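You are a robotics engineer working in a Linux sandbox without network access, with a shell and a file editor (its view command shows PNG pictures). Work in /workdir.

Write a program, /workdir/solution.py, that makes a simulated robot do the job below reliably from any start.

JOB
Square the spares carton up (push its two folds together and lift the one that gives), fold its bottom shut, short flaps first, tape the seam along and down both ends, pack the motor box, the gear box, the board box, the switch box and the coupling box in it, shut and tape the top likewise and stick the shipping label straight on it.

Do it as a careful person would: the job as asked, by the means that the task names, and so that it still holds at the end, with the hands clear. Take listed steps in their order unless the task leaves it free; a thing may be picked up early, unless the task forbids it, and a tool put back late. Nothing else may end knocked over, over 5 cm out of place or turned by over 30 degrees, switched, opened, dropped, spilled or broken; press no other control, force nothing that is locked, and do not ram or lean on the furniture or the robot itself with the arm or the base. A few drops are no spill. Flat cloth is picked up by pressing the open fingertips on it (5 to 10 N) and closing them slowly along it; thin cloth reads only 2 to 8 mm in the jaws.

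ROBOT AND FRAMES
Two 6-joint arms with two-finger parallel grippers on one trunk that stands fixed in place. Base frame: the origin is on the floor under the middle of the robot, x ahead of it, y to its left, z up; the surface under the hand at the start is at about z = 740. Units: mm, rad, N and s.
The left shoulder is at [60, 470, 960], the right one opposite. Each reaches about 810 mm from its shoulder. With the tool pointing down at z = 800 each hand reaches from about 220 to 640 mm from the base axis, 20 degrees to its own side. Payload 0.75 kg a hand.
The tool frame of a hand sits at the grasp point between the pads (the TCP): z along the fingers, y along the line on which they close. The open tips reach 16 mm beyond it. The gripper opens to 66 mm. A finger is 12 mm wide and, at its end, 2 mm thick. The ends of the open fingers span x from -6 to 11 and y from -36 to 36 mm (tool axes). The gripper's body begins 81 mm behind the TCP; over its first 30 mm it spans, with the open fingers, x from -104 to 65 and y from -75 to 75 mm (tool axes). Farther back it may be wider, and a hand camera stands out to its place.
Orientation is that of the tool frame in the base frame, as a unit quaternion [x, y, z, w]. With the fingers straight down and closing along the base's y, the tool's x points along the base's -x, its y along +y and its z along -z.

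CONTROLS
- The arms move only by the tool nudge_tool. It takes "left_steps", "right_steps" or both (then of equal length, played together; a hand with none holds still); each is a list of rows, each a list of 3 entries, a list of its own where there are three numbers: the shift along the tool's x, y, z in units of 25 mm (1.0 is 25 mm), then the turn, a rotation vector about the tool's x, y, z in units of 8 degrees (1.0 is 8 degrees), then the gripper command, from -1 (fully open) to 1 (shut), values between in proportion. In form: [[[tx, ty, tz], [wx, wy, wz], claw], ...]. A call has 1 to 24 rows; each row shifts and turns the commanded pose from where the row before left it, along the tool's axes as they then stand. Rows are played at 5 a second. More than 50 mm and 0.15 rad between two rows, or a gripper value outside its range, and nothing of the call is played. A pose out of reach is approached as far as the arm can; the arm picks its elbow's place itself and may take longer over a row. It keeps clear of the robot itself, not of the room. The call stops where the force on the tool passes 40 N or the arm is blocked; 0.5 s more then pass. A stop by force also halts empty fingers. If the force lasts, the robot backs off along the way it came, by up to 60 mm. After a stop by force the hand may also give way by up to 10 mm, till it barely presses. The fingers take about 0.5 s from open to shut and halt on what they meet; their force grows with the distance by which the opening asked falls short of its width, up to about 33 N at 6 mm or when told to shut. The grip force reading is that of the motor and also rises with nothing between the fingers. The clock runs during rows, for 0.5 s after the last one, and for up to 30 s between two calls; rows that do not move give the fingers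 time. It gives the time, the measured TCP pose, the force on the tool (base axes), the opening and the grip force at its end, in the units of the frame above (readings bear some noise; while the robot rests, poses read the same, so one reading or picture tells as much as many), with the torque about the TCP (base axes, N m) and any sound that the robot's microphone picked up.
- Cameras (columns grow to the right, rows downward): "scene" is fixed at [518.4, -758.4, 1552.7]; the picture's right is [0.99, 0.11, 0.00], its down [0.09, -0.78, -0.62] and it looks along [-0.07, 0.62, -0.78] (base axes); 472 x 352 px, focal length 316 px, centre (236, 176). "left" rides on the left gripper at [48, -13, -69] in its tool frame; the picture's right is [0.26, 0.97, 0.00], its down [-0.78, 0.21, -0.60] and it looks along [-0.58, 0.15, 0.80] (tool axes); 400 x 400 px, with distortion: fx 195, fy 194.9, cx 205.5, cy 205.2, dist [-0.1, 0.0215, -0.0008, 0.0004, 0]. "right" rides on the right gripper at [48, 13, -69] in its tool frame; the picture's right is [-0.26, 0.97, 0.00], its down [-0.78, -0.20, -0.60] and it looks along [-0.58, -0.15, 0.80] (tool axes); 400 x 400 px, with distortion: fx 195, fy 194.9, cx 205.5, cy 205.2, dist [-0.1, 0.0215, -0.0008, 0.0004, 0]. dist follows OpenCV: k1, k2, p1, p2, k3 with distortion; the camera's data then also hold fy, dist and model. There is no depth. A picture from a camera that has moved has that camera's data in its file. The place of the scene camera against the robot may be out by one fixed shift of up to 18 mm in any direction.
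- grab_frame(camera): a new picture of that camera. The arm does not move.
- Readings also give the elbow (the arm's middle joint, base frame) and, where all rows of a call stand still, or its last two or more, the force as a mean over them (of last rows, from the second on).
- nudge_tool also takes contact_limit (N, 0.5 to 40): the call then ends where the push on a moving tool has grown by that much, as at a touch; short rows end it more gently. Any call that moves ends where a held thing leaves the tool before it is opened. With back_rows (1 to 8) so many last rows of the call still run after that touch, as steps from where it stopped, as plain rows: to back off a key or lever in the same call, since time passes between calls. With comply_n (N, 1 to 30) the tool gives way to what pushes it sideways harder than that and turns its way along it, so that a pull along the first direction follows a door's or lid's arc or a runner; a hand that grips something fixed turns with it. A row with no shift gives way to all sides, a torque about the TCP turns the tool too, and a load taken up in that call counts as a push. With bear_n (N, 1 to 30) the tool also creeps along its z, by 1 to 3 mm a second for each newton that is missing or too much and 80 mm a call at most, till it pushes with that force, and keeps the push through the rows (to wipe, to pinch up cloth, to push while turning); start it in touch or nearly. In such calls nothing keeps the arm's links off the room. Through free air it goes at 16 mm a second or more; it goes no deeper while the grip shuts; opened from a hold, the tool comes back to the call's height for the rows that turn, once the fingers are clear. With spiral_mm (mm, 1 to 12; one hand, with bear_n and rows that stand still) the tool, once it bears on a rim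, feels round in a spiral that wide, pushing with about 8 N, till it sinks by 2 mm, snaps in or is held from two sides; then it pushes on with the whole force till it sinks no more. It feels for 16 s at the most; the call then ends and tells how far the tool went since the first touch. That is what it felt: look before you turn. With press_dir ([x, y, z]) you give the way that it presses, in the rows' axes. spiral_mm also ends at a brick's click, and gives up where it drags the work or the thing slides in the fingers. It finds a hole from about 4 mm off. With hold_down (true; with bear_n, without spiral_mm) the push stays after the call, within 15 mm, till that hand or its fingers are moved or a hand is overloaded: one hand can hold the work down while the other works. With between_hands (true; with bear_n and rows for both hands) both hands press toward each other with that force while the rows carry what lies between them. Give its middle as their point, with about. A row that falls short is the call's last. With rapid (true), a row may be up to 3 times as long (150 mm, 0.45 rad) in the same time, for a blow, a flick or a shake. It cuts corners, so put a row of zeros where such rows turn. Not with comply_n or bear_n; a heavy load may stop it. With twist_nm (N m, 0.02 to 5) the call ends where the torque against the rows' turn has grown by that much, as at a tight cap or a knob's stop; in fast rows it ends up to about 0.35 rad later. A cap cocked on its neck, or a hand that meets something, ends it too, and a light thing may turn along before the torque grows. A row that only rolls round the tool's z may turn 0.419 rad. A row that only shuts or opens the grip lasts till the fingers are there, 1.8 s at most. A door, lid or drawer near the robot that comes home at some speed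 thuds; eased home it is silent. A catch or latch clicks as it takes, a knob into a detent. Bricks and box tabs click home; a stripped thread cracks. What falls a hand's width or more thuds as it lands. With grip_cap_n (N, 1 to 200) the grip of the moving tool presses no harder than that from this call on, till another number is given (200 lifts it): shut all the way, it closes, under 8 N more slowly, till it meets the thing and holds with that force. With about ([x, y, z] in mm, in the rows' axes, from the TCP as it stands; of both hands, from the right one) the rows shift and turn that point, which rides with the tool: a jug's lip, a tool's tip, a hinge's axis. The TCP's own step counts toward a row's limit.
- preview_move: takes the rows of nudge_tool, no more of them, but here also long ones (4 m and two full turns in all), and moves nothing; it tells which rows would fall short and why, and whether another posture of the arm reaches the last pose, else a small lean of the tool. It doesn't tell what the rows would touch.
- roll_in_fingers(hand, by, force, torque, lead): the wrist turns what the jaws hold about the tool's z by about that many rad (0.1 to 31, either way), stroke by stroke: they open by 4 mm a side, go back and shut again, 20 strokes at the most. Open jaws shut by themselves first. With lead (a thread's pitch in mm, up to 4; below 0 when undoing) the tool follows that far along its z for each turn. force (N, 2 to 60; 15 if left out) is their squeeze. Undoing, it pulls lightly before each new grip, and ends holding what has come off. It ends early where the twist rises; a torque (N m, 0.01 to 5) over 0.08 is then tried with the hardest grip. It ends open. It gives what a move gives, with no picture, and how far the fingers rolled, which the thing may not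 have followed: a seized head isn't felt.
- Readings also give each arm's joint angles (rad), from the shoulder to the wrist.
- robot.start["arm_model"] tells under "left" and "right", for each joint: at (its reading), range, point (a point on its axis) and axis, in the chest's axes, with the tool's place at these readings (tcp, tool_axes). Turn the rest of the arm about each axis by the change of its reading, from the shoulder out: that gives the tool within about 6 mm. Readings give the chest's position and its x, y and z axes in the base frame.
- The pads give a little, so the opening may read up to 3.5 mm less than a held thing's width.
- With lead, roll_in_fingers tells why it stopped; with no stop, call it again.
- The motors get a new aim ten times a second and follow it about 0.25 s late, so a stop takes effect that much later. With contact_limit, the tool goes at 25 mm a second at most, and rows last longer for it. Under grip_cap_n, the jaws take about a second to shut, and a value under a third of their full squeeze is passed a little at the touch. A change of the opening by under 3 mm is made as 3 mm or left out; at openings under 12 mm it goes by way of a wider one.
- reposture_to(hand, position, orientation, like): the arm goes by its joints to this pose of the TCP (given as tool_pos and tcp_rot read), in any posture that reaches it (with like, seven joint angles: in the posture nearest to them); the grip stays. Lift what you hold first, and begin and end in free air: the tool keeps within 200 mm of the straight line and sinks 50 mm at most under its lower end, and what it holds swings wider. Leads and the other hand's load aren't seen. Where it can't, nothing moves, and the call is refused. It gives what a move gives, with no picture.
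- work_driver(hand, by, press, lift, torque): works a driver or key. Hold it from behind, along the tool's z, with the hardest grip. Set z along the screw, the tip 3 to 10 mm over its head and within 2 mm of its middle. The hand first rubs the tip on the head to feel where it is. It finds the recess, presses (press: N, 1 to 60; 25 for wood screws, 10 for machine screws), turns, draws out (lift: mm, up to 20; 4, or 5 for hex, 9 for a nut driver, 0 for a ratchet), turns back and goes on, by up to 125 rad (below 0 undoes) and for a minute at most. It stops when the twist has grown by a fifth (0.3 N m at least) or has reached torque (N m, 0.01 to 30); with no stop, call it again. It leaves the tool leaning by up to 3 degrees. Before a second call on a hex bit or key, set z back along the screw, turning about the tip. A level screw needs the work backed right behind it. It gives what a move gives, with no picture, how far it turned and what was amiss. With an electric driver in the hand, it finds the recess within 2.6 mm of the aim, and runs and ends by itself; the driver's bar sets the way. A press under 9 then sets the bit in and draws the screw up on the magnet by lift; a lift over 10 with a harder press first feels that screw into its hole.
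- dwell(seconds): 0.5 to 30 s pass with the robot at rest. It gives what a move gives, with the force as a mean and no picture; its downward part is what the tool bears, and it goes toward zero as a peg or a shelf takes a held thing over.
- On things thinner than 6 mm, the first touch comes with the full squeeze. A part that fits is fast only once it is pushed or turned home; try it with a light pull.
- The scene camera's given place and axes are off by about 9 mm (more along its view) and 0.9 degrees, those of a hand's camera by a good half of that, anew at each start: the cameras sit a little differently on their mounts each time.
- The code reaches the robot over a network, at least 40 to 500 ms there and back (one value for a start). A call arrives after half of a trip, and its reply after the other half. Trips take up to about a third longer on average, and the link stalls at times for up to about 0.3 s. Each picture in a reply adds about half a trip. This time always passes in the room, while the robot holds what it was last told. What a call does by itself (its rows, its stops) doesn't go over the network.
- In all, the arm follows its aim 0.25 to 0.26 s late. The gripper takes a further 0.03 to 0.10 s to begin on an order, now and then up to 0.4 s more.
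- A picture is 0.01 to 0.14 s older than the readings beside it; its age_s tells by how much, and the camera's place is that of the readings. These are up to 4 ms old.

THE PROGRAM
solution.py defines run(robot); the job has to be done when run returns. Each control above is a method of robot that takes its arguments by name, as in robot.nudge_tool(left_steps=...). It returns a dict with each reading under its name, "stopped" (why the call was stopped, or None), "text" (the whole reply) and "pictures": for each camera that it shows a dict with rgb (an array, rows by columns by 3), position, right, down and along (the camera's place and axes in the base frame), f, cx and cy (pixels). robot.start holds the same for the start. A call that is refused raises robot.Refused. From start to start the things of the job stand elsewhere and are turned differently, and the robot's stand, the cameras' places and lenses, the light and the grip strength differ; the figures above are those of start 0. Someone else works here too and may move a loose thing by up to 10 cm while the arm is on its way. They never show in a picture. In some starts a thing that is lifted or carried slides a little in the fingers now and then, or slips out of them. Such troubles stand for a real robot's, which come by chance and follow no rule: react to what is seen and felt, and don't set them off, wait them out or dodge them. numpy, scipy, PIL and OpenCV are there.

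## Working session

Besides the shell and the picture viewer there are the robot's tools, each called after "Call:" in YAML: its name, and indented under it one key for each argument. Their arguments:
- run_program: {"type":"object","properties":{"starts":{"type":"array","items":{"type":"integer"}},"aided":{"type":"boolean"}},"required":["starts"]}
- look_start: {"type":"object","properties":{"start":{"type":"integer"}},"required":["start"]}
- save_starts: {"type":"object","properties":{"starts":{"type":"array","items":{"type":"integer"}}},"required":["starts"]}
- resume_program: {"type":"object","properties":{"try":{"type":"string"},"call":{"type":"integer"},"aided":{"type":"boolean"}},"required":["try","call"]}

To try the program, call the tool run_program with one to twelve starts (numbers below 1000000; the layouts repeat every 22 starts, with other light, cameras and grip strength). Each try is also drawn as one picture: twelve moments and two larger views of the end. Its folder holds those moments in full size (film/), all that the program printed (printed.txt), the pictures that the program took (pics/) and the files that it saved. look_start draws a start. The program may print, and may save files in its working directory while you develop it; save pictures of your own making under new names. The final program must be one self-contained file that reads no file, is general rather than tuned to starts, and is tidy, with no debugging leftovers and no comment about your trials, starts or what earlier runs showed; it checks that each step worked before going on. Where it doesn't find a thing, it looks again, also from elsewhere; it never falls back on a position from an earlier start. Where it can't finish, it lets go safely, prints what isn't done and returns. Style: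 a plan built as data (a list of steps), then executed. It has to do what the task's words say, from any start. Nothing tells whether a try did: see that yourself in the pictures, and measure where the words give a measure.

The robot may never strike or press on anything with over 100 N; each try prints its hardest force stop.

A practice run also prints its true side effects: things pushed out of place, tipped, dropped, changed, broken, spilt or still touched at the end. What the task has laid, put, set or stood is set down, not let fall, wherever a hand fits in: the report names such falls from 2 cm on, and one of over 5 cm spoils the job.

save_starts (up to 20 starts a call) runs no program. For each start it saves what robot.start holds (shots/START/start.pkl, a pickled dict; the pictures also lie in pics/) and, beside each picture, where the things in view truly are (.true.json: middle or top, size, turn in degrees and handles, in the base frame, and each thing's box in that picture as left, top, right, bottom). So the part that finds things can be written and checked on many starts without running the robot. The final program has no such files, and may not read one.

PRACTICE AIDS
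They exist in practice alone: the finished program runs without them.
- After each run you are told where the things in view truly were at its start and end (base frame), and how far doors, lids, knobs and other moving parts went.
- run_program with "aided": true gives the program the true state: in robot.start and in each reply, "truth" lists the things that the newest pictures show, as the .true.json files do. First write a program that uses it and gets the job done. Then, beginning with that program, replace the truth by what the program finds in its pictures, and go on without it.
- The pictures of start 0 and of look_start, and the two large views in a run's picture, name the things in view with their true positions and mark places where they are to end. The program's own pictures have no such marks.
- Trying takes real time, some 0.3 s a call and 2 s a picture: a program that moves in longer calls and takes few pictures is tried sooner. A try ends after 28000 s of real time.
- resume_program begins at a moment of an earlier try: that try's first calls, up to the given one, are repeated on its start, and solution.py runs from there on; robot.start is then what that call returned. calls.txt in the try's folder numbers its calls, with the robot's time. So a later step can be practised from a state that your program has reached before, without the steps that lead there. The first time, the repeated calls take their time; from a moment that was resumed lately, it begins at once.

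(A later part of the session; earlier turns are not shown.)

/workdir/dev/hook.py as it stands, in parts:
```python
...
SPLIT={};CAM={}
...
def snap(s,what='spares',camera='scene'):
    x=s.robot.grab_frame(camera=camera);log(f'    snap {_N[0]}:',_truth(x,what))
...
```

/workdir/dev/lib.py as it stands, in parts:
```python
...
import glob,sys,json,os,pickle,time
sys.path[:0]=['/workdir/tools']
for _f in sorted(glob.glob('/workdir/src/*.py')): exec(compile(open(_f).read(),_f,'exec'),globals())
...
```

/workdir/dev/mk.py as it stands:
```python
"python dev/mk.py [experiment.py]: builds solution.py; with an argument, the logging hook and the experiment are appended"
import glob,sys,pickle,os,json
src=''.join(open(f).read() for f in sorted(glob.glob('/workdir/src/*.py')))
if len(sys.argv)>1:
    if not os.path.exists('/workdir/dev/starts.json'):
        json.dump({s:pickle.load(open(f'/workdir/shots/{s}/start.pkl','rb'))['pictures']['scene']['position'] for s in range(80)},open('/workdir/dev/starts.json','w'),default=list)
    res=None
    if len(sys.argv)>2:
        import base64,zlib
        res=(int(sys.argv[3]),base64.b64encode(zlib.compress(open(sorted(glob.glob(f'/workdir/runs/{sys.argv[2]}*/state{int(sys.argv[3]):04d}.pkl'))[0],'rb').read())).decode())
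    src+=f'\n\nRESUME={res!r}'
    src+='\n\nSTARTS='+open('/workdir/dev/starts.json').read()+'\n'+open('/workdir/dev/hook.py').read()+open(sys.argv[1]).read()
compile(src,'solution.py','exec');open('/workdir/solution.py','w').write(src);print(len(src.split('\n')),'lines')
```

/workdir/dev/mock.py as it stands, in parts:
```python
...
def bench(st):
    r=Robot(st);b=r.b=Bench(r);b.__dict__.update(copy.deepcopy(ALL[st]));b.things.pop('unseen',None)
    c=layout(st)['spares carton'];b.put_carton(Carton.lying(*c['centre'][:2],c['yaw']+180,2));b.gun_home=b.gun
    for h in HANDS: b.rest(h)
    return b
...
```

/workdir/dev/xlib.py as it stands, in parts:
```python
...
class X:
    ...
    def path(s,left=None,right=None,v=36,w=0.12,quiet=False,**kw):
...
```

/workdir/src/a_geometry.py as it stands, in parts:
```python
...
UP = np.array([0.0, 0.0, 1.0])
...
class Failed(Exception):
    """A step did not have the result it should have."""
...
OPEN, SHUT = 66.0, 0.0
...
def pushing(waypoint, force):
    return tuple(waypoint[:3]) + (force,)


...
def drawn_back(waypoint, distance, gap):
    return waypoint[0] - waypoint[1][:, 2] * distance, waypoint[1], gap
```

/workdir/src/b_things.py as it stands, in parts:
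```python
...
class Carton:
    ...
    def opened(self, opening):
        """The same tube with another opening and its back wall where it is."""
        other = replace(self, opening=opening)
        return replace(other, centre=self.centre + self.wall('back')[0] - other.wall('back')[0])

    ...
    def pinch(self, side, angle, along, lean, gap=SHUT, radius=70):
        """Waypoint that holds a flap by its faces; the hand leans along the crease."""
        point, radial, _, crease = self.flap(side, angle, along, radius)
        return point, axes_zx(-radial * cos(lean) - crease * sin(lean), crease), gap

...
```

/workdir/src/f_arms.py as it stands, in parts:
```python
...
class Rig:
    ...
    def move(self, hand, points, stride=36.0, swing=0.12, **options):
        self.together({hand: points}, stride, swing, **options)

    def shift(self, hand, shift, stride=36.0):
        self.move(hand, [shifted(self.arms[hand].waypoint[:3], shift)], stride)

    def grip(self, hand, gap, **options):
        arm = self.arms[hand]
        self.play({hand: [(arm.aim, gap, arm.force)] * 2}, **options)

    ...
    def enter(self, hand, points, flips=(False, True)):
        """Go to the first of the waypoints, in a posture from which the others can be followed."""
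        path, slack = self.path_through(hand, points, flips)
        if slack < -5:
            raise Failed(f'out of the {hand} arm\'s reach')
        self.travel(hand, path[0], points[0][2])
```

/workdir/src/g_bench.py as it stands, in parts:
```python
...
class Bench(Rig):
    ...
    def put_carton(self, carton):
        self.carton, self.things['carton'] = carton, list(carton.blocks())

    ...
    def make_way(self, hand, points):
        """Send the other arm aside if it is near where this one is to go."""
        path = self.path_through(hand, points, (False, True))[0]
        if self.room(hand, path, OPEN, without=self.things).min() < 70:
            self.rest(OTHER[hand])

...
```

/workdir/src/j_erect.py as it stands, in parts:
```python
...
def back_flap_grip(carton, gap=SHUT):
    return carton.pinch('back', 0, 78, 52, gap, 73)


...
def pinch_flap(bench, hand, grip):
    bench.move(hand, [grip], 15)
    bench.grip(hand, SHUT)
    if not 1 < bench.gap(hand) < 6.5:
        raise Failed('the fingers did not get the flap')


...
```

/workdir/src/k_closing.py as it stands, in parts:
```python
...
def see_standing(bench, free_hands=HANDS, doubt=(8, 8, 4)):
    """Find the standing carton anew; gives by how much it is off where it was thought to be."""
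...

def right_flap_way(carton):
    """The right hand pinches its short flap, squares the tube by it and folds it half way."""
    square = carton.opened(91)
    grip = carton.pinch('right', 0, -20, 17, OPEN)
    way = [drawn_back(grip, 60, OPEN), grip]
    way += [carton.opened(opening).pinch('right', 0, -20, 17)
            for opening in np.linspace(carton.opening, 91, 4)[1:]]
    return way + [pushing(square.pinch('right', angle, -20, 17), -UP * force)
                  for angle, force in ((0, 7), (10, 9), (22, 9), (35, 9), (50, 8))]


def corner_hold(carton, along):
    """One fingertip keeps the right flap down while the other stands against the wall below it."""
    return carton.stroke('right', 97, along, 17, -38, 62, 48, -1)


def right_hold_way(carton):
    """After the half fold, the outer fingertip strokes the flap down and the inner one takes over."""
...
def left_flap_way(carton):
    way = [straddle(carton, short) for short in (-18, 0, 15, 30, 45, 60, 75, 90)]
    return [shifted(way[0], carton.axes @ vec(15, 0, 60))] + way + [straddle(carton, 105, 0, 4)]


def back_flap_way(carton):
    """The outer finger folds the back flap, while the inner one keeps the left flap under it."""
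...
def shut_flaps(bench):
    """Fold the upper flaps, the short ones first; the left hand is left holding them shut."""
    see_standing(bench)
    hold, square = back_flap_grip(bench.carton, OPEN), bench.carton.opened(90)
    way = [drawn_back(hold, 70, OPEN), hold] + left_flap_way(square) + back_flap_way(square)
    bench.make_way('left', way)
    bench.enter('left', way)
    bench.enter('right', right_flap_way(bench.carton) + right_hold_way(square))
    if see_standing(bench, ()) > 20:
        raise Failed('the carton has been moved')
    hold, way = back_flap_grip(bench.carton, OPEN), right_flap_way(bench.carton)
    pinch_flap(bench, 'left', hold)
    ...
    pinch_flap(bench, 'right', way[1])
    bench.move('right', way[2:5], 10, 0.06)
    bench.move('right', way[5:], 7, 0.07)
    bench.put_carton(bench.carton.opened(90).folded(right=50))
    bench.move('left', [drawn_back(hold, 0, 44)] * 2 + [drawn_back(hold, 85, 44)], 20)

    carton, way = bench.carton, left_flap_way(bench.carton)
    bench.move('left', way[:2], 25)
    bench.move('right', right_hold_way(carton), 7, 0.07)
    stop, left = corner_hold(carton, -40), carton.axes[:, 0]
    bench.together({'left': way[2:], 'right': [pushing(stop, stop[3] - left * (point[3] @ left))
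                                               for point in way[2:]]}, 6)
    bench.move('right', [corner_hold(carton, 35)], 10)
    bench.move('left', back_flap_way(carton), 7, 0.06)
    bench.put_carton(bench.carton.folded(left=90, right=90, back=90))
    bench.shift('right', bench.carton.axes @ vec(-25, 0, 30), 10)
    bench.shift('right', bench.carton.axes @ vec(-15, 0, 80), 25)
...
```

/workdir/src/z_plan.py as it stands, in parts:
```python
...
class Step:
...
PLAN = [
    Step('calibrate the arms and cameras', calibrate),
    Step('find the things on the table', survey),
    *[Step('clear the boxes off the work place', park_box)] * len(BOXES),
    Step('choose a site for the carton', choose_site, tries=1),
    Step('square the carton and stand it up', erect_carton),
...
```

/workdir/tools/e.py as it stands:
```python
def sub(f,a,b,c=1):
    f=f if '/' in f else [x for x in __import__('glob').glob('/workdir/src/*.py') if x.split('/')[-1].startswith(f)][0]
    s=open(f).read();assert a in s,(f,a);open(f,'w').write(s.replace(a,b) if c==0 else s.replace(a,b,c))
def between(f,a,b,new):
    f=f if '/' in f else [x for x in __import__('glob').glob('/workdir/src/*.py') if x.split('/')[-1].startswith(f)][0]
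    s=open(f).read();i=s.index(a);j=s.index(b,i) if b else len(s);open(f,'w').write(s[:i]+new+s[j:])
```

```bash
cd /workdir && cat src/g_bench.py src/y_site.py src/z_plan.py src/l_taping.py src/m_flip.py; cat /tmp/t20.py
```

```text
# --------------------------------------------------------------- the bench

UNSEEN = [block(vec(600, -200, TABLE + 40), np.eye(3), (800, 2200, 80)),
          block(vec(880, -400, TABLE + 140), np.eye(3), (400, 900, 280))]


def looking(hand, eye, target, roll=0.0):
    """Waypoint with the hand's camera at eye and the target seen clear of the fingers."""
    axes = axes_zx(target - eye, SHOULDER[hand] - eye - UP * 300) @ turn(2, roll)
    axes = axes @ turn(1, 0.44) @ turn(0, -CAMERA[hand][1] / 83)
    return eye - axes @ CAMERA[hand], axes, OPEN


def shade(balls, eye, points):
    """The share of the points that the balls hide from an eye."""
    rays, offsets = points - eye, balls[:, :3] - eye
    along = offsets @ (rays / np.linalg.norm(rays, axis=1, keepdims=True)).T
    return ((offsets ** 2).sum(1)[:, None] - along ** 2 < (balls[:, 3:] + 12) ** 2).any(0).mean()


def nearer_hand(point):
    return min(HANDS, key=lambda hand: norm(point[:2] - SHOULDER[hand][:2]))


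class Bench(Rig):
    """The robot together with what it has seen of the things on the table."""

    def __init__(self, robot):
        super().__init__(robot)
        self.things['unseen'] = UNSEEN
        self.carton = self.gun = self.gun_home = self.label = self.site = None
        self.depth = self.clear = None
        self.packed = []

    def put_carton(self, carton):
        self.carton, self.things['carton'] = carton, list(carton.blocks())

    def put_gun(self, place):
        self.gun, self.things['gun'] = place, gun_blocks(gun_lying(*place))

    def put_label(self, place):
        self.label, self.things['feeder'] = place, [feeder_block(*place), label_block(*place)]

    def loose(self, without=()):
        """The blocks of what stands on the table."""
        return [part for name, blocks in self.things.items() for part in blocks
                if name not in ('table', 'platform', 'unseen', *without)]

    def rest(self, hand):
        """Move an arm aside, to where it hides little of the carton from the scene camera."""
        arm, side = self.arms[hand], np.sign(SHOULDER[hand][1])
        points = (corners(self.things['carton']).reshape(-1, 3) if self.carton
                  else np.insert(GRID[30:90:10, 120:240:10].reshape(-1, 2), 2, TABLE, axis=1))
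        postures = [vec(side * waist, -0.45, 1.9, 0, 1.2, 0) for waist in (-0.1, 0.25, 0.6, 0.95)]
        eye = self.calibration.scene[0]
        goal = min(postures, key=lambda q: shade(arm.balls(q, OPEN), eye, points) + side * q[0] / 30)
        if np.abs(goal - arm.aim).max() > 0.15:
            self.travel(hand, goal, OPEN)

    def make_way(self, hand, points):
        """Send the other arm aside if it is near where this one is to go."""
        path = self.path_through(hand, points, (False, True))[0]
        if self.room(hand, path, OPEN, without=self.things).min() < 70:
            self.rest(OTHER[hand])

    def peek(self, target, height=300.0, hand=None, toward=None):
        """A hand camera's view of a point from above."""
        hand = hand or nearer_hand(target)
        toward = unit((SHOULDER[hand] - target) * (1, 1, 0)) if toward is None else toward
        for back, higher in itertools.product(range(80, 600, 60), (0, 60)):
            point = looking(hand, target + UP * (height + higher) + toward * back, target)
            if self.ease(hand, [point], flips=(False,)) > 15:
                self.make_way(hand, [point])
                self.enter(hand, [point], (False,))
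                return self.look(hand)
        raise Failed('no place to look from')

    def sight_of(self, view, name, colour):
        """The evidence for a thing in a view, with all other known things hidden."""
        others = self.loose([name] + self.packed)
        if others:
            view.hide_pieces(list(corners(others)), 2)
        return Sight.of(view, colour)

    def see_carton(self, make, guess, spread, free_hands=HANDS):
        """Find the carton as make(values); where the view is poor, look again and from elsewhere."""
        guess, spread = vec(*guess), vec(*spread)
        centre, views = make(guess).centre, []
        for attempt in range(3):
            if attempt == 1:
                for hand in free_hands:
                    self.rest(hand)
                views = [self.look(hand, 2) for hand in HANDS if hand not in free_hands
                         and not len(self.arms[hand].held)
                         and norm(self.pose(hand)[0] - centre) < 330]
            if attempt == 2:
                views += [self.peek(centre, 260, hand) for hand in free_hands[-1:]]
            sights = [self.sight_of(view, 'carton', 'brown')
                      for view in views + [self.look('scene')]]
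            wider = spread * np.where(np.arange(len(spread)) < 3, 1 + attempt, 1)
            match = locate(lambda v: corners(make(v).blocks()), guess, wider, sights)
            doubt = np.diag(np.linalg.inv(match.information + np.diag(wider ** -2))) ** 0.5
            last_word = attempt >= 1 + bool(free_hands)
            if match.good(0.7 - 0.05 * attempt, 45) and doubt[:3].max() < 1.2 + 3 * last_word:
                self.put_carton(make(match.values))
                return match.values
        raise Failed('the carton does not show where or as it should be')

    def see_box(self, name, views, reach):
        """Look for a box in the views, within reach of where it was; True if it is found."""
        allowed = (self.depth > 0) & ~cells_near(self.loose([name]), 3)
        if self.gun is not None:
            allowed &= ~cells_near(gun_blocks(gun_lying(*self.gun)), 30)
        if name in self.things:
            allowed &= cells_near(self.things[name], reach)
        found = find_box(name, views, allowed, any_way_up=reach > 200)
        if found is not None:
            self.things[name] = [found]
        return found is not None


# ------------------------------------------------ steps: choosing the site

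def site_jobs(site):
    """The work at a site, the likeliest to fail first: hand, waypoints, whether with the gun."""
    tube, box = Carton.standing(*site), Carton.standing(*site, shut_below=True)
    for carton in (box, tube):
        yield 'right', gun_way(carton, GUN_CARRIED, FAR_END + SEAM + NEAR_END + CUT), True
        yield 'left', seam_hold(carton) + edge_hold(carton), False
        yield 'left', [back_flap_grip(carton)] + left_flap_way(carton) + back_flap_way(carton), False
        yield 'right', (right_flap_way(carton.opened(54 if carton is tube else 90))
                        + right_hold_way(carton)), False
        yield 'right', front_flap_way(carton), False


def site_ease(bench, site, floor):
    """The margin by which the carton can be worked on at a site; floor cuts it short."""
    tube, obstacles = Carton.standing(*site), bench.loose(['carton']) + [PLATFORM]
    ease = min(cell_value(bench.depth, corners(tube.blocks()[:4]).reshape(-1, 3)).min() + 10,
               room_between(tube.blocks(), obstacles) - 15,
               room_between(tube.opened(52).blocks(), obstacles))
    for hand, way, with_gun in site_jobs(site):
        if ease <= floor:
            break
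        if with_gun:
            hold_gun(bench.arms[hand], GUN_CARRIED)
        ease = min(ease, bench.ease(hand, way, (), ('arm', 'carton', 'table') + ('gun',) * with_gun))
        bench.arms[hand].hold(NOTHING)
    return ease


def choose_site(bench):
    """Find the place for the standing carton with the most room and reach for all the work."""
    best, site = -150.0, vec(450, -180, 118)
    for scale in np.linspace(1, 0.1, 400):
        other = site + bench.random.normal(size=3) * scale * (40, 40, 10)
        ease = site_ease(bench, other, best)
        if ease > best:
            best, site = ease, other
    if best < -5:
        raise Failed('no room to stand the carton')
    bench.site = site


# ---------------------------------------------------------------- the plan

def back_off(bench):
    """Let go of everything and take both hands out of the way."""
    for hand, arm in bench.arms.items():
        try:
            if len(arm.held) and bench.gap(hand) > 5:
                continue
            arm.hold(NOTHING)
            if bench.room(hand, arm.aim, OPEN) < 25:
                here = bench.pose(hand)
                bench.move(hand, [drawn_back(here, 0, max(arm.gap, 30))] * 2
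                           + [shifted(drawn_back(here, 70, max(arm.gap, 30)), UP * 30)], 15)
            bench.rest(hand)
        except Failed as trouble:
            print(f'the {hand} hand could not back off: {trouble}')


@dataclass
class Step:
    purpose: str
    action: callable
    arguments: tuple = ()
    tries: int = 3


PLAN = [
    Step('calibrate the arms and cameras', calibrate),
    Step('find the things on the table', survey),
    *[Step('clear the boxes off the work place', park_box)] * len(BOXES),
    Step('choose a site for the carton', choose_site, tries=1),
    Step('square the carton and stand it up', erect_carton),
    Step('fold the bottom shut', shut_flaps, tries=1),
]


def perform(bench, step):
    for _ in range(step.tries):
        try:
            step.action(bench, *step.arguments)
            return True
        except Failed as trouble:
            print(f'trouble in "{step.purpose}": {trouble}')
            back_off(bench)
    return False


def run(robot):
    bench = Bench(robot)
    for index, step in enumerate(PLAN):
        if not perform(bench, step):
            print('not done:', '; '.join(dict.fromkeys(left.purpose for left in PLAN[index:])))
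            return
    print('done')


# ------------------------------------------------------------ steps: taping

GUN_MASS = 0.5
GUN_GRIP = vec(-48, -17, -3), axes_zy(vec(sin(36), 0, -cos(36)), vec(0, 1, 0))
GUN_CARRIED = vec(-48, -17, -3), axes_zy(vec(sin(40), 0, -cos(40)), vec(0, 1, 0))

# The roller's middle along the seam and above it, the gun's slope, the push along and down.
FAR_END = [(-165, 62, 60, 0, 0), (-160, -43, 66, 0, 0), (-144, -53, 70, 0, 0),
           (-136, -53, 70, 6.5, 0), (-136, -8, 68, 6.5, 0), (-133, 3, 66, 6, 3.5),
           (-126, 10, 63, 4, 6), (-115, 12, 61, 1.5, 7.5), (-50, 12, 58, 1, 7.5)]
SEAM = [(30, 12, 50, 1, 7.5), (100, 12, 42, 1, 7.5), (117, 12, 34, 0, 7.5)]
NEAR_END = [(126, 10, 29, -3, 6), (133, 3, 25, -5.5, 3.5), (136, -8, 24, -6.5, 0),
            (136, -60, 24, -6.5, 0)]
CUT = [(143, -60, 26, 0, 0), (143, 0, 36, 0, 0), (120, 50, 50, 0, 0), (70, 75, 55, 0, 0)]


def gun_way(carton, grip, stations):
    """Waypoints that lead the gun's roller through the stations; grip is the tool on the gun."""
    left, front, _ = carton.axes.T
    way = []
    for along, above, slope, push, down in stations:
        axes = np.column_stack([-left * cos(slope) - UP * sin(slope),
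                                UP * cos(slope) - left * sin(slope), front])
        pose = carton.at(along, 0, above) - axes @ ROLLER, axes
        way.append(compose(pose, grip) + (SHUT, left * push - UP * down))
    return way


def hold_gun(arm, grip):
    origin, axes = invert(grip)
    balls = np.column_stack([origin + GUN_BALLS[:, :3] @ axes.T, GUN_BALLS[:, 3]])
    arm.hold(balls, GUN_MASS, origin + axes @ ROLL, origin + axes @ ROLLER)


def edge_hold(carton):
    """The left hand's waypoints to hold the carton down beside the gun's way."""
    toward = heading(carton.yaw + 150, 32)
    axes = axes_zx(toward, cross(toward, UP))
    point = touching(carton.at(84, -68, 0), UP, axes, SHUT)
    return [shifted(point, UP * 35), pushing(point, -UP * 12)]


# -------------------------------------------- steps: turning the carton over

TURNING_AXIS, TURNING_HEIGHT, SQUEEZE = -78.0, 165.0, 11.0


def turning_ways(carton, site, sense, camera):
    """Each hand's waypoints to squeeze the carton by its short walls and roll it onto the site."""
    start = carton.at(0, 0, TURNING_AXIS)
    end = vec(*site[:2], TABLE - TURNING_AXIS)

    def grips(share, height, clear, force):
        middle = start + (end - start) * share
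        middle[2] = middle[2] if height is None else TABLE + height
        left, front, _ = yawed(carton.yaw + (site[2] - carton.yaw) * share).T
        jaws = spin(left * sense * np.radians(12 + 180 * share)) @ front
        dip = 22 * cos(180 * share)
        axes = axes_zy(-left * cos(dip) - cross(left, jaws) * sin(dip), jaws * camera)
        reach = left * (LENGTH / 2 + BOARD + clear)
        pivot = axes_zy(left * cos(40) - UP * sin(40), front * -1)
        return (pushing(touching(middle + reach, left, axes, 60), -left * force),
                pushing(touching(middle - reach, -left, pivot, SHUT), left * force))

    stages = [grips(0, None, 45, 0), grips(0, None, 4, 0), grips(0, None, 0, SQUEEZE)]
    stages += [grips(share, TURNING_HEIGHT, 0, SQUEEZE) for share in np.linspace(0, 1, 13)]
    stages += [grips(1, None, 0, SQUEEZE), grips(1, None, 4, 0), grips(1, None, 45, 0)]
    return dict(zip(HANDS, map(list, zip(*stages))))
import sys;sys.path.insert(0,'/workdir/dev')
from lib import *
b=loadstate('066_start0',169);c=b.carton;sq=c.opened(90)
def rooms(h,W,cs):
    out=[]
    for w,cc in zip(W,cs):
        b.put_carton(cc);q,sl=b.path_through(h,[w],(False,))
        out.append('%.0f/%.0f'%(b.room(h,q,w[2],['carton'],('arm',))[0],sl))
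    print(h,*out)
W=right_hold_way(sq)+[corner_hold(sq,35)];rooms('right',W,[sq.folded(right=a) for a in (55,62,72,86,97,97,97,97,97,97)])
W=left_flap_way(sq);rooms('left',W,[sq.folded(right=97,left=a) for a in (0,0,0,15,30,45,60,75,90,105)])
W=back_flap_way(sq);rooms('left',W,[sq.folded(right=97,left=100,back=a) for a in (5,20,35,48,52,60,70,82,90,90)])
W=front_flap_way(sq);rooms('right',W,[sq.folded(right=90,left=90,back=90,front=a) for a in (0,0,0,15,30,45,60,75,90)])
b.arms['left'].aim=b.path_through('left',[back_flap_hold(sq)],(False,))[0][0];b.arms['left'].gap=0
print(b.room('right',b.path_through('right',W,(False,))[0],0,without=b.things))
```

```bash
cd /workdir && cat > dev/x5.py <<'E'
def over(bench):
    see_standing(bench)
    hold = back_flap_grip(bench.carton, OPEN)
    bench.enter('left', [drawn_back(hold, 70, OPEN), hold])
    bench.enter('right', right_flap_way(bench.carton))
    way=right_flap_way(bench.carton);c=bench.carton
    pinch_flap(bench, 'left', hold)
    bench.move('left', [pushing(back_flap_grip(bench.carton), -UP * 6)], 8)
    pinch_flap(bench, 'right', way[1])
    for os in ((64,77,90),(98,),(106,),(118,),(130,),(140,),(125,110,95,85)):
        bench.move('right',[c.opened(o).pinch('right',0,-20,17) for o in os],10,0.06);snap(bench)
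    bench.grip('right',OPEN);snap(bench)
    bench.shift('right',UP*60);snap(bench)
PLAN[:]=[Step('over',over,tries=1)]
def back_off(b): pass
E
python dev/mk.py dev/x5.py 066_start0 169
```

```text
2237 lines
```

Call:
resume_program:
  try: "066_start0"
  call: 169
  aided: true

```text
start 0: the program ran to its end; ended at 387 s after 26 calls; force stops 0; side effects: sc carton back bottom is still touched; sc carton left bottom is still touched; picture: runs/069_start0/film.png
truly, at the start (base frame, mm): spares carton middle [420.0, -255.0, 742.0], turned -71.0 degrees; motor box middle [376.0, -40.0, 763.0], turned -94.0 degrees; spares carton inside top [378.0, -269.0, 828.0], turned -71.0 degrees; gear box middle [441.0, 102.0, 756.0], turned 21.0 degrees; board box middle [501.0, -26.0, 751.0], turned -78.0 degrees; switch box middle [379.0, 196.0, 753.0], turned 48.0 degrees; coupling box middle [593.0, -156.0, 755.0], turned 106.0 degrees; shipping label middle [557.0, 163.0, 815.0], turned -75.0 degrees; spares carton left bottom flap middle [323.0, -251.0, 749.0], turned to 0.0 degrees (shut 90.0, open 0.0); spares carton left wall middle [408.0, -221.0, 749.0], turned to 2.0 degrees (shut 90.0, open 0.0); spares carton front bottom flap middle [331.0, -286.0, 742.0], turned to 0.0 degrees (shut 90.0, open 0.0); spares carton left top flap middle [493.0, -192.0, 749.0], turned to 0.0 degrees (shut 90.0, open 0.0); spares carton front top flap middle [508.0, -223.0, 742.0], turned to 0.0 degrees (shut 90.0, open 0.0); spares carton back bottom flap middle [388.0, -446.0, 752.0], turned to 0.0 degrees (shut 90.0, open 0.0); spares carton back wall middle [476.0, -415.0, 752.0], turned to 178.0 degrees (shut 90.0, open 0.0); label feeder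 middle [582.0, 169.0, 777.0], turned -75.0 degrees
truly, at the end (base frame, mm): spares carton middle [372.0, -240.0, 877.0], turned -58.0 degrees; spares carton inside top [446.0, -194.0, 921.0], turned -58.0 degrees; gear box middle [479.0, -904.0, 756.0], turned -46.0 degrees; shipping label middle [557.0, 163.0, 815.0], turned -75.0 degrees; spares carton back bottom flap middle [523.0, -152.0, 970.0], turned to -0.7 degrees (shut 90.0, open 0.0); spares carton right bottom flap middle [511.0, -299.0, 966.0], turned to 1.0 degrees (shut 90.0, open 0.0); spares carton left bottom flap middle [383.0, -93.0, 966.0], turned to 0.7 degrees (shut 90.0, open 0.0); spares carton back wall middle [522.0, -152.0, 876.0], turned to 91.7 degrees (shut 90.0, open 0.0); spares carton left wall middle [383.0, -93.0, 876.0], turned to 88.3 degrees (shut 90.0, open 0.0); spares carton right wall middle [512.0, -299.0, 877.0], turned to 88.3 degrees (shut 90.0, open 0.0); spares carton front bottom flap middle [372.0, -240.0, 970.0], turned to -0.0 degrees (shut 90.0, open 0.0); spares carton back top flap middle [523.0, -151.0, 783.0], turned to -1.7 degrees (shut 90.0, open 0.0); spares carton left top flap middle [382.0, -92.0, 786.0], turned to -1.4 degrees (shut 90.0, open 0.0); spares carton right top flap middle [512.0, -299.0, 787.0], turned to 0.0 degrees (shut 90.0, open 0.0); spares carton front top flap middle [374.0, -239.0, 783.0], turned to 1.8 degrees (shut 90.0, open 0.0); label feeder middle [582.0, 169.0, 777.0], turned -75.0 degrees
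truly, parts that move: spares carton left bottom flap turns from 90 (shut) to 0 (open) degrees: 0 at the start, -8.5 to 0.8 on the way, 0.7 at the end; spares carton left wall turns from 90 (shut) to 0 (open) degrees: 2 at the start, 2 to 135 on the way, 88.3 at the end; spares carton front bottom flap turns from 90 (shut) to 0 (open) degrees: 0 at the start, 0 to 0 on the way, -0 at the end; spares carton left top flap turns from 90 (shut) to 0 (open) degrees: 0 at the start, -1.4 to 0 on the way, -1.4 at the end; spares carton front top flap turns from 90 (shut) to 0 (open) degrees: 0 at the start, 0 to 1.8 on the way, 1.8 at the end; spares carton back bottom flap turns from 90 (shut) to 0 (open) degrees: 0 at the start, -0.8 to 1.2 on the way, -0.7 at the end; spares carton back wall turns from 90 (shut) to 0 (open) degrees: 178 at the start, 45 to 178 on the way, 91.7 at the end; spares carton right bottom flap turns from 90 (shut) to 0 (open) degrees: -0 at the start, -1.2 to 1 on the way, 1 at the end
done
```

```bash
cd /workdir && dev/p 069 200
```

```text
/workdir/runs/069_start0
START 0
resumed; lags [array([ 1.2,  1.2, -1.7]), array([ 0.8, -0.4, -0.3])]
== over () call 169 t351
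  #170 see [ 440.  -140.6  122.    51.4] -> [ 439.9 -140.5  122.    51.3] front [ 353.8 -131.7  877.5] | truth  [352, -135, 876] y-58.0 t90; backW 127; leftW 53; rightW 53
#173 t358 pinch_flap:1792 over:2228 | l lag(-2,1,-2) r0 g65.8 F(0,0,0) est(0,0,-1) rd19
#174 t359 grip:1141 pinch_flap:1793 | l lag(0,1,0) r1 g2.5 F(0,0,0) est(0,0,0) rd8
#175 t360 over:2229 | l lag(0,0,-1) r0 g2.5 F(0,0,-6) est(0,0,-5) rd18
#176 t362 pinch_flap:1792 over:2230 | r lag(1,-1,1) r0 g66.1 F(0,0,0) est(0,1,0) rd4
#177 t363 grip:1141 pinch_flap:1793 | r lag(1,-2,0) r0 g2.5 F(0,0,0) est(0,0,1) rd3
#178 t367 over:2232 | r lag(0,2,0) r0 g2.5 F(0,0,0) est(1,0,1) rd14
    snap 179:  [373, -240, 878] y-58.0 t91; backW 91; leftB -6; leftW 89; rightW 89
#180 t369 over:2232 | r lag(0,3,-1) r1 g2.5 F(0,0,0) est(1,0,1) rd14
    snap 181:  [386, -258, 878] y-58.0 t90; backW 83; leftB -7; leftW 97; rightW 97
#182 t370 over:2232 | r lag(-1,2,-1) r0 g2.5 F(0,0,0) est(0,-1,0) rd14
    snap 183:  [402, -276, 877] y-58.0 t90; backW 75; leftB -8; leftW 105; rightW 105
#184 t373 over:2232 | r lag(-1,2,-1) r0 g2.5 F(0,0,0) est(0,0,0) rd16
    snap 185:  [431, -298, 877] y-58.0 t90; backW 63; leftB -6; leftW 117; rightW 117
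#186 t375 over:2232 | r lag(-1,3,0) r0 g2.5 F(0,0,0) est(0,-1,0) rd16
    snap 187:  [463, -313, 877] y-58.0 t90; backW 51; leftB -7; leftW 129; rightW 129
#188 t377 over:2232 | r lag(-1,4,-1) r1 g2.8 F(0,0,0) est(1,-1,1) rd20
    snap 189:  [484, -318, 876] y-58.0 t90; backW 45; leftB -8; leftW 135; rightW 135
#190 t382 over:2232 | r lag(2,-2,-1) r1 g2.8 F(0,0,0) est(0,1,1) rd16
    snap 191:  [372, -240, 877] y-58.0 t90; backW 92; leftW 88; rightW 88
#192 t385 grip:1141 over:2233 | r lag(2,-1,0) r1 g65.8 F(0,0,0) est(-1,0,1) rd3
    snap 193:  [372, -240, 877] y-58.0 t90; backW 92; leftW 88; rightW 88
#194 t386 over:2234 | r lag(-1,1,-1) r0 g65.8 F(0,0,0) est(-1,-1,-1) rd6
    snap 195:  [372, -240, 877] y-58.0 t90; backT -2; backW 92; leftW 88; rightW 88
   cpu 0 site [ 452.6 -194.1  119.6]
MARK 195
PRINT done
```

```bash
cd /workdir && cat tools/e.py && python - <<'E'
import sys;sys.path.insert(0,'/workdir/tools')
from e import *
between('k_closing','def right_flap_way(carton):','def corner_hold(','''def setting_way(carton):
    """The right hand's waypoints to work the tube past square, so that its creases give, and back."""
    grip = carton.pinch('right', 0, -20, 17, OPEN)
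    openings = [*np.linspace(carton.opening, 133, 7)[1:], 118, 104, 91]
    return [drawn_back(grip, 60, OPEN), grip] + [carton.opened(opening).pinch('right', 0, -20, 17)
                                                 for opening in openings]


def set_square(bench):
    """Make the standing tube stay square."""
    see_standing(bench)
    if abs(bench.carton.opening - 90) < 4:
        return
    hold = back_flap_grip(bench.carton, OPEN)
    bench.make_way('left', [hold])
    bench.enter('left', [drawn_back(hold, 70, OPEN), hold])
    bench.enter('right', setting_way(bench.carton))
    if see_standing(bench, ()) > 20:
        raise Failed('the carton has been moved')
    hold, way = back_flap_grip(bench.carton, OPEN), setting_way(bench.carton)
    pinch_flap(bench, 'left', hold)
    bench.move('left', [pushing(back_flap_grip(bench.carton), -UP * 6)], 8)
    pinch_flap(bench, 'right', way[1])
    bench.move('right', way[2:], 12, 0.07)
    bench.put_carton(bench.carton.opened(90))
    for hand, grip in (('right', way[-1]), ('left', hold)):
        bench.move(hand, [drawn_back(grip, 0, 44)] * 2 + [drawn_back(grip, 70, 44)], 20)
    see_standing(bench)
    if abs(bench.carton.opening - 90) > 6:
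        raise Failed('the carton does not stay square')


def right_flap_way(carton):
    """The right hand pinches its short flap and folds it half way."""
    grip = carton.pinch('right', 0, -20, 17, OPEN)
    return [drawn_back(grip, 60, OPEN), grip] + [
        pushing(carton.pinch('right', angle, -20, 17), -UP * force)
        for angle, force in ((0, 7), (10, 9), (22, 9), (35, 9), (50, 8))]


''')
between('k_closing','''    hold, square = back_flap_grip(bench.carton, OPEN), bench.carton.opened(90)''','''    bench.move('right', right_hold_way(carton), 7, 0.07)''','''    way = left_flap_way(bench.carton) + back_flap_way(bench.carton)
    bench.make_way('left', way)
    bench.enter('left', way)
    bench.enter('right', right_flap_way(bench.carton) + right_hold_way(bench.carton))
    if see_standing(bench, ()) > 20:
        raise Failed('the carton has been moved')
    carton = bench.carton
    way = right_flap_way(carton)
    pinch_flap(bench, 'right', way[1])
    bench.move('right', way[2:], 7, 0.07)
    way = left_flap_way(carton)
    bench.move('left', way[:2], 25)
''')
sub('z_plan',"    Step('fold the bottom shut'","    Step('make the carton stay square', set_square),\n    Step('fold the bottom shut'")
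E
cat > dev/x4.py <<'E'
SPLIT['shut_flaps']=2;CAM['left']='left'
PLAN[:]=PLAN[-2:]
def back_off(b): pass
E
python dev/mk.py dev/x4.py 066_start0 169
```

```text
def sub(f,a,b,c=1):
    f=f if '/' in f else [x for x in __import__('glob').glob('/workdir/src/*.py') if x.split('/')[-1].startswith(f)][0]
    s=open(f).read();assert a in s,(f,a);open(f,'w').write(s.replace(a,b) if c==0 else s.replace(a,b,c))
def between(f,a,b,new):
    f=f if '/' in f else [x for x in __import__('glob').glob('/workdir/src/*.py') if x.split('/')[-1].startswith(f)][0]
    s=open(f).read();i=s.index(a);j=s.index(b,i) if b else len(s);open(f,'w').write(s[:i]+new+s[j:])
2249 lines
```

Call:
resume_program:
  try: "066_start0"
  call: 169
  aided: true

```text
start 0: the program ran to its end; ended at 447 s after 70 calls; force stops 0; side effects: sc carton back is still touched; sc carton right bottom is still touched; picture: runs/070_start0/film.png
truly, at the start (base frame, mm): spares carton middle [420.0, -255.0, 742.0], turned -71.0 degrees; motor box middle [376.0, -40.0, 763.0], turned -94.0 degrees; spares carton inside top [378.0, -269.0, 828.0], turned -71.0 degrees; gear box middle [441.0, 102.0, 756.0], turned 21.0 degrees; board box middle [501.0, -26.0, 751.0], turned -78.0 degrees; switch box middle [379.0, 196.0, 753.0], turned 48.0 degrees; coupling box middle [593.0, -156.0, 755.0], turned 106.0 degrees; shipping label middle [557.0, 163.0, 815.0], turned -75.0 degrees; spares carton left bottom flap middle [323.0, -251.0, 749.0], turned to 0.0 degrees (shut 90.0, open 0.0); spares carton left wall middle [408.0, -221.0, 749.0], turned to 2.0 degrees (shut 90.0, open 0.0); spares carton front bottom flap middle [331.0, -286.0, 742.0], turned to 0.0 degrees (shut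 90.0, open 0.0); spares carton left top flap middle [493.0, -192.0, 749.0], turned to 0.0 degrees (shut 90.0, open 0.0); spares carton front top flap middle [508.0, -223.0, 742.0], turned to 0.0 degrees (shut 90.0, open 0.0); spares carton back bottom flap middle [388.0, -446.0, 752.0], turned to 0.0 degrees (shut 90.0, open 0.0); spares carton back wall middle [476.0, -415.0, 752.0], turned to 178.0 degrees (shut 90.0, open 0.0); label feeder middle [582.0, 169.0, 777.0], turned -75.0 degrees
truly, at the end (base frame, mm): spares carton middle [344.0, -267.0, 891.0], turned -43.0 degrees; spares carton inside top [404.0, -218.0, 950.0], turned -43.0 degrees; shipping label middle [557.0, 163.0, 815.0], turned -75.0 degrees; spares carton right bottom flap middle [504.0, -328.0, 969.0], turned to 16.2 degrees (shut 90.0, open 0.0); spares carton right wall middle [510.0, -317.0, 881.0], turned to 67.1 degrees (shut 90.0, open 0.0); spares carton left wall middle [337.0, -151.0, 919.0], turned to 67.1 degrees (shut 90.0, open 0.0); spares carton back bottom flap middle [504.0, -221.0, 1001.0], turned to -4.5 degrees (shut 90.0, open 0.0); spares carton back wall middle [503.0, -201.0, 910.0], turned to 112.9 degrees (shut 90.0, open 0.0); spares carton left top flap middle [338.0, -128.0, 832.0], turned to -1.4 degrees (shut 90.0, open 0.0); spares carton back top flap middle [505.0, -178.0, 819.0], turned to -1.3 degrees (shut 90.0, open 0.0); spares carton left bottom flap middle [335.0, -173.0, 1007.0], turned to 0.2 degrees (shut 90.0, open 0.0); spares carton right top flap middle [512.0, -297.0, 793.0], turned to -1.5 degrees (shut 90.0, open 0.0); spares carton front bottom flap middle [342.0, -290.0, 982.0], turned to -0.0 degrees (shut 90.0, open 0.0); spares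 carton front top flap middle [346.0, -244.0, 800.0], turned to 1.9 degrees (shut 90.0, open 0.0); label feeder middle [582.0, 169.0, 777.0], turned -75.0 degrees; leaflet middle [848.0, -249.0, 873.0], turned -72.0 degrees
truly, parts that move: spares carton left bottom flap turns from 90 (shut) to 0 (open) degrees: 0 at the start, -6.8 to 0.8 on the way, 0.2 at the end; spares carton left wall turns from 90 (shut) to 0 (open) degrees: 2 at the start, 2 to 131 on the way, 67.1 at the end; spares carton front bottom flap turns from 90 (shut) to 0 (open) degrees: 0 at the start, 0 to 0 on the way, -0 at the end; spares carton left top flap turns from 90 (shut) to 0 (open) degrees: 0 at the start, -2.2 to 0 on the way, -1.4 at the end; spares carton front top flap turns from 90 (shut) to 0 (open) degrees: 0 at the start, 0 to 1.9 on the way, 1.9 at the end; spares carton back bottom flap turns from 90 (shut) to 0 (open) degrees: 0 at the start, -9.3 to 0.6 on the way, -4.5 at the end; spares carton back wall turns from 90 (shut) to 0 (open) degrees: 178 at the start, 49 to 178 on the way, 112.9 at the end; spares carton right bottom flap turns from 90 (shut) to 0 (open) degrees: -0 at the start, -0.5 to 51.6 on the way, 16.2 at the end
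trouble in "fold the bottom shut": stopped in row 4 (right hand): the held thing left the tool; the commanded pose is now the measured one
not done: fold the bottom shut
```

```bash
cd /workdir && dev/p 070 200
```

```text
/workdir/runs/070_start0
START 0
resumed; lags [array([ 1.2,  1.2, -1.7]), array([ 0.8, -0.4, -0.3])]
== make the carton stay square () call 169 t351
  #170 see [ 440.  -140.6  122.    51.4] -> [ 439.9 -140.5  122.    51.3] front [ 353.8 -131.7  877.5] | truth  [352, -135, 876] y-58.0 t90; backW 127; leftW 53; rightW 53
  #173 see [ 439.9 -140.5  122.    51.3] -> [ 439.9 -139.9  121.9   51.7] front [ 353.7 -131.4  877.5] | truth  [352, -135, 876] y-58.0 t90; backW 127; leftW 53; rightW 53
#174 t358 pinch_flap:1792 set_square:1855 | l lag(-1,1,-1) r0 g65.8 F(0,0,0) est(1,-1,-1) rd18
#175 t360 grip:1141 pinch_flap:1793 | l lag(1,0,1) r0 g2.5 F(0,0,0) est(-1,1,0) rd6
#176 t361 set_square:1856 | l lag(1,0,0) r0 g2.5 F(0,0,-6) est(1,-2,-5) rd11
#177 t363 pinch_flap:1792 set_square:1857 | r lag(1,-1,0) r0 g66.1 F(0,0,0) est(1,1,0) rd4
#178 t364 grip:1141 pinch_flap:1793 | r lag(1,-1,-2) r0 g2.5 F(0,0,0) est(-1,0,1) rd4
#179 t370 set_square:1858 | r lag(0,2,-1) r1 g2.5 F(0,0,0) est(1,0,1) rd18
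#180 t373 set_square:1858 | r lag(1,0,-2) r0 g2.5 F(0,0,0) est(0,0,2) rd16
#181 t376 set_square:1861 | r lag(0,-1,1) r0 g44.5 F(0,0,0) est(0,0,0) rd4
#182 t378 set_square:1861 | l lag(2,0,-2) r0 g44.5 F(0,0,0) est(-1,1,0) rd17
  #183 see [ 452.2 -194.3  121.9   90. ] -> [ 450.3 -195.3  126.    87. ] front [ 377.4 -242.8  877.5] | truth  [373, -244, 876] y-54.0 t90; backW 94; leftW 86; rightW 86
   cpu 1 site [ 452.6 -194.1  119.6]
MARK 183
== fold the bottom shut () call 183 t378
  #184 see [ 450.3 -195.3  126.    87. ] -> [ 450.3 -195.1  126.1   87.1] front [ 377.6 -242.8  877.5] | truth  [373, -244, 876] y-54.0 t90; backW 94; leftW 86; rightW 86
  #187 see [ 450.3 -195.1  126.1   87.1] -> [ 450.4 -194.9  126.2   87.1] front [ 377.7 -242.8  877.5] | truth  [373, -244, 876] y-54.0 t90; backW 94; leftW 86; rightW 86
#188 t385 pinch_flap:1792 shut_flaps:1943 | r lag(1,0,2) r0 g65.5 F(0,0,0) est(1,1,0) rd4
    snap 189:  [373, -244, 876] y-54.0 t90; backW 94; leftW 86; rightW 86
#190 t387 grip:1141 pinch_flap:1793 | r lag(1,0,-1) r0 g2.5 F(0,0,0) est(0,0,1) rd6
#191 t388 shut_flaps:1944 | r lag(1,-1,0) r1 g2.5 F(0,0,-9) est(2,1,-7) rd16
    snap 192:  [372, -245, 876] y-54.0 t90; backW 94; leftW 86; rightB 10; rightW 86
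#193 t391 shut_flaps:1944 | r lag(0,0,-2) r1 g2.5 F(0,0,-9) est(1,1,-7) rd14
    snap 194:  [372, -244, 876] y-54.0 t90; backW 94; leftW 86; rightB 36; rightW 86
#195 t393 shut_flaps:1944 | r lag(1,0,-2) r0 g2.5 F(0,0,-8) est(-1,0,-6) rd13
    snap 196:  [373, -244, 876] y-54.0 t90; backW 94; leftW 86; rightB 51; rightW 86
#197 t396 shut_flaps:1946 | l lag(-2,0,-3) r0 g50.4 F(0,0,0) est(0,1,0) rd3
    snap 198:  [373, -244, 876] y-54.0 t90; backW 94; leftW 86; rightB 52; rightW 86
#200 t398 shut_flaps:1947 | r lag(3,-6,5) r1 g34.2 F(0,1,-3) est(-1,2,-6) rd4
    snap 201:  [369, -227, 876] y-54.0 t90; backB -4; backW 96; leftW 84; rightB 44; rightW 84
#202 t402 shut_flaps:1947 | r lag(14,-14,12) r2 g50.4 F(0,0,-3) est(-1,5,-7) rd15
    snap 203:  [375, -216, 876] y-54.0 t90; backB -7; backW 98; leftW 82; rightB 51; rightW 82
#204 t405 shut_flaps:1947 | r lag(1,-1,8) r0 g39.8 F(0,0,-3) est(3,1,-7) rd9
    snap 205:  [370, -219, 876] y-53.0 t90; backB -2; backW 97; leftW 83; rightB 33; rightW 83
#206 t409 shut_flaps:1947 | r lag(11,-16,11) r2 g61.6 F(0,0,-4) est(0,4,-8) rd15
    snap 207:  [394, -249, 902] y-54.0 t89; backT 5; backW 96; leftW 84; rightB 36; rightW 84
#208 t411 shut_flaps:1947 | r lag(21,-23,32) r5 g60.2 F(0,0,-4) est(-1,7,-16) rd27
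    snap 209:  [400, -247, 902] y-54.0 t89; backW 96; leftW 84; rightB 26; rightW 84
#210 t414 shut_flaps:1949 | l lag(0,1,-7) r0 g50.4 F(1,-2,-1) est(-2,3,0) rd14 | r lag(21,-21,32) r5 g60.2 F(-1,1,-4) est(-3,8,-17) rd26
    snap 211:  [399, -246, 902] y-54.0 t89; backW 96; leftW 84; rightB 26; rightW 84
#213 t417 shut_flaps:1949 | l lag(-1,4,-11) r1 g50.4 F(1,-1,-3) est(-1,1,-1) rd18 | r lag(22,-24,32) r5 g60.5 F(-1,1,-4) est(-2,8,-17) rd24
    snap 214:  [385, -262, 903] y-44.0 t86; backB -5; backW 105; leftW 75; rightB 26; rightW 75
#216 t420 shut_flaps:1949 | l lag(-7,1,-15) r2 g50.4 F(0,-1,-4) est(2,-1,-1) rd7 | r lag(26,-34,28) r6 g61.0 F(0,0,-4) est(-2,10,-16) rd24
    snap 217:  [382, -279, 907] y-39.0 t83; backB -8; backT 7; backW 110; leftW 70; rightB 26; rightW 70
#219 t423 shut_flaps:1949 | l lag(-18,-4,-19) r3 g50.7 F(0,1,-9) est(4,-1,-6) rd14 | r lag(27,-35,27) r6 g60.2 F(1,-1,-4) est(-2,9,-16) rd26
    snap 220:  [377, -285, 906] y-35.0 t82; backB -9; backT 7; backW 114; leftW 66; rightB 26; rightW 66
#222 t426 shut_flaps:1951 | r lag(13,-5,19) r4 g63.6 F(0,0,-4) est(-3,2,-12) rd21
    snap 223:  [338, -275, 888] y-42.0 t79; backB -4; backW 108; leftW 72; rightB 18; rightW 72
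#224 t430 shut_flaps:1952 | l lag(-13,0,-36) r3 g47.3 F(-2,-1,-9) est(-2,2,0) rd16
    snap 225:  [333, -282, 886] y-38.0 t79; backB -5; backW 112; leftW 68; rightB 18; rightW 68
#227 t433 shut_flaps:1952 | l lag(-12,-4,-23) r2 g41.2 F(-2,-1,-6) est(-1,1,-1) rd13
    snap 228:  [329, -286, 885] y-36.0 t78; backB -6; backW 115; leftT -2; leftW 65; rightB 18; rightW 65
#230 t437 shut_flaps:1952 | l lag(-7,-1,-19) r2 g38.1 F(-1,-1,-4) est(-1,1,-1) rd8
    snap 231:  [324, -295, 884] y-31.0 t77; backB -8; backW 120; leftT -2; leftW 60; rightB 19; rightW 60
#233 t441 shut_flaps:1952 | l lag(-4,3,-23) r3 g44.2 F(0,0,-5) est(0,0,0) rd20
    snap 234:  [324, -293, 884] y-32.0 t77; backB -8; backW 119; leftT -2; leftW 61; rightB 19; rightW 61
#236 t444 shut_flaps:1952 | l lag(-4,9,-30) r4 g0.0 F(0,0,-10) est(2,-3,-4) rd9
    snap 237:  [326, -291, 885] y-33.0 t78; backB -7; backW 118; leftT -2; leftW 62; rightB 19; rightW 62
#239 STOP ['shut_flaps:1954'] stopped in row 4 (right hand): the held thing left the tool; the commanded pose  [-0.9 -0.8 -0.7]
PRINT trouble in "fold the bottom shut": stopped in row 4 (right hand): the held thing left the tool; the commanded pose is now the measured one
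   cpu 1 site [ 452.6 -194.1  119.6]
MARK 239
PRINT not done: fold the bottom shut
```

```bash
cd /workdir && cat tools/v.py | head -30; python tools/v.py 070 3 1 196 198 201 203 205 207
```

```text
import sys;sys.path.insert(0,'/workdir/dev')
from lib import *
r=sys.argv[1];ns=list(map(int,sys.argv[4:]));R=readings(r);s=float(sys.argv[3]);ims=[]
for n in ns:
    for c,p in R[n]['pictures'].items():
        im=cv2.imdecode(p['rgb'],1);im=cv2.resize(im,None,fx=s,fy=s,interpolation=cv2.INTER_CUBIC)
        cv2.putText(im,f'{n} {c}',(4,16),0,.55,(255,255,0),1);ims.append(im)
save(ims,int(sys.argv[2]))
```

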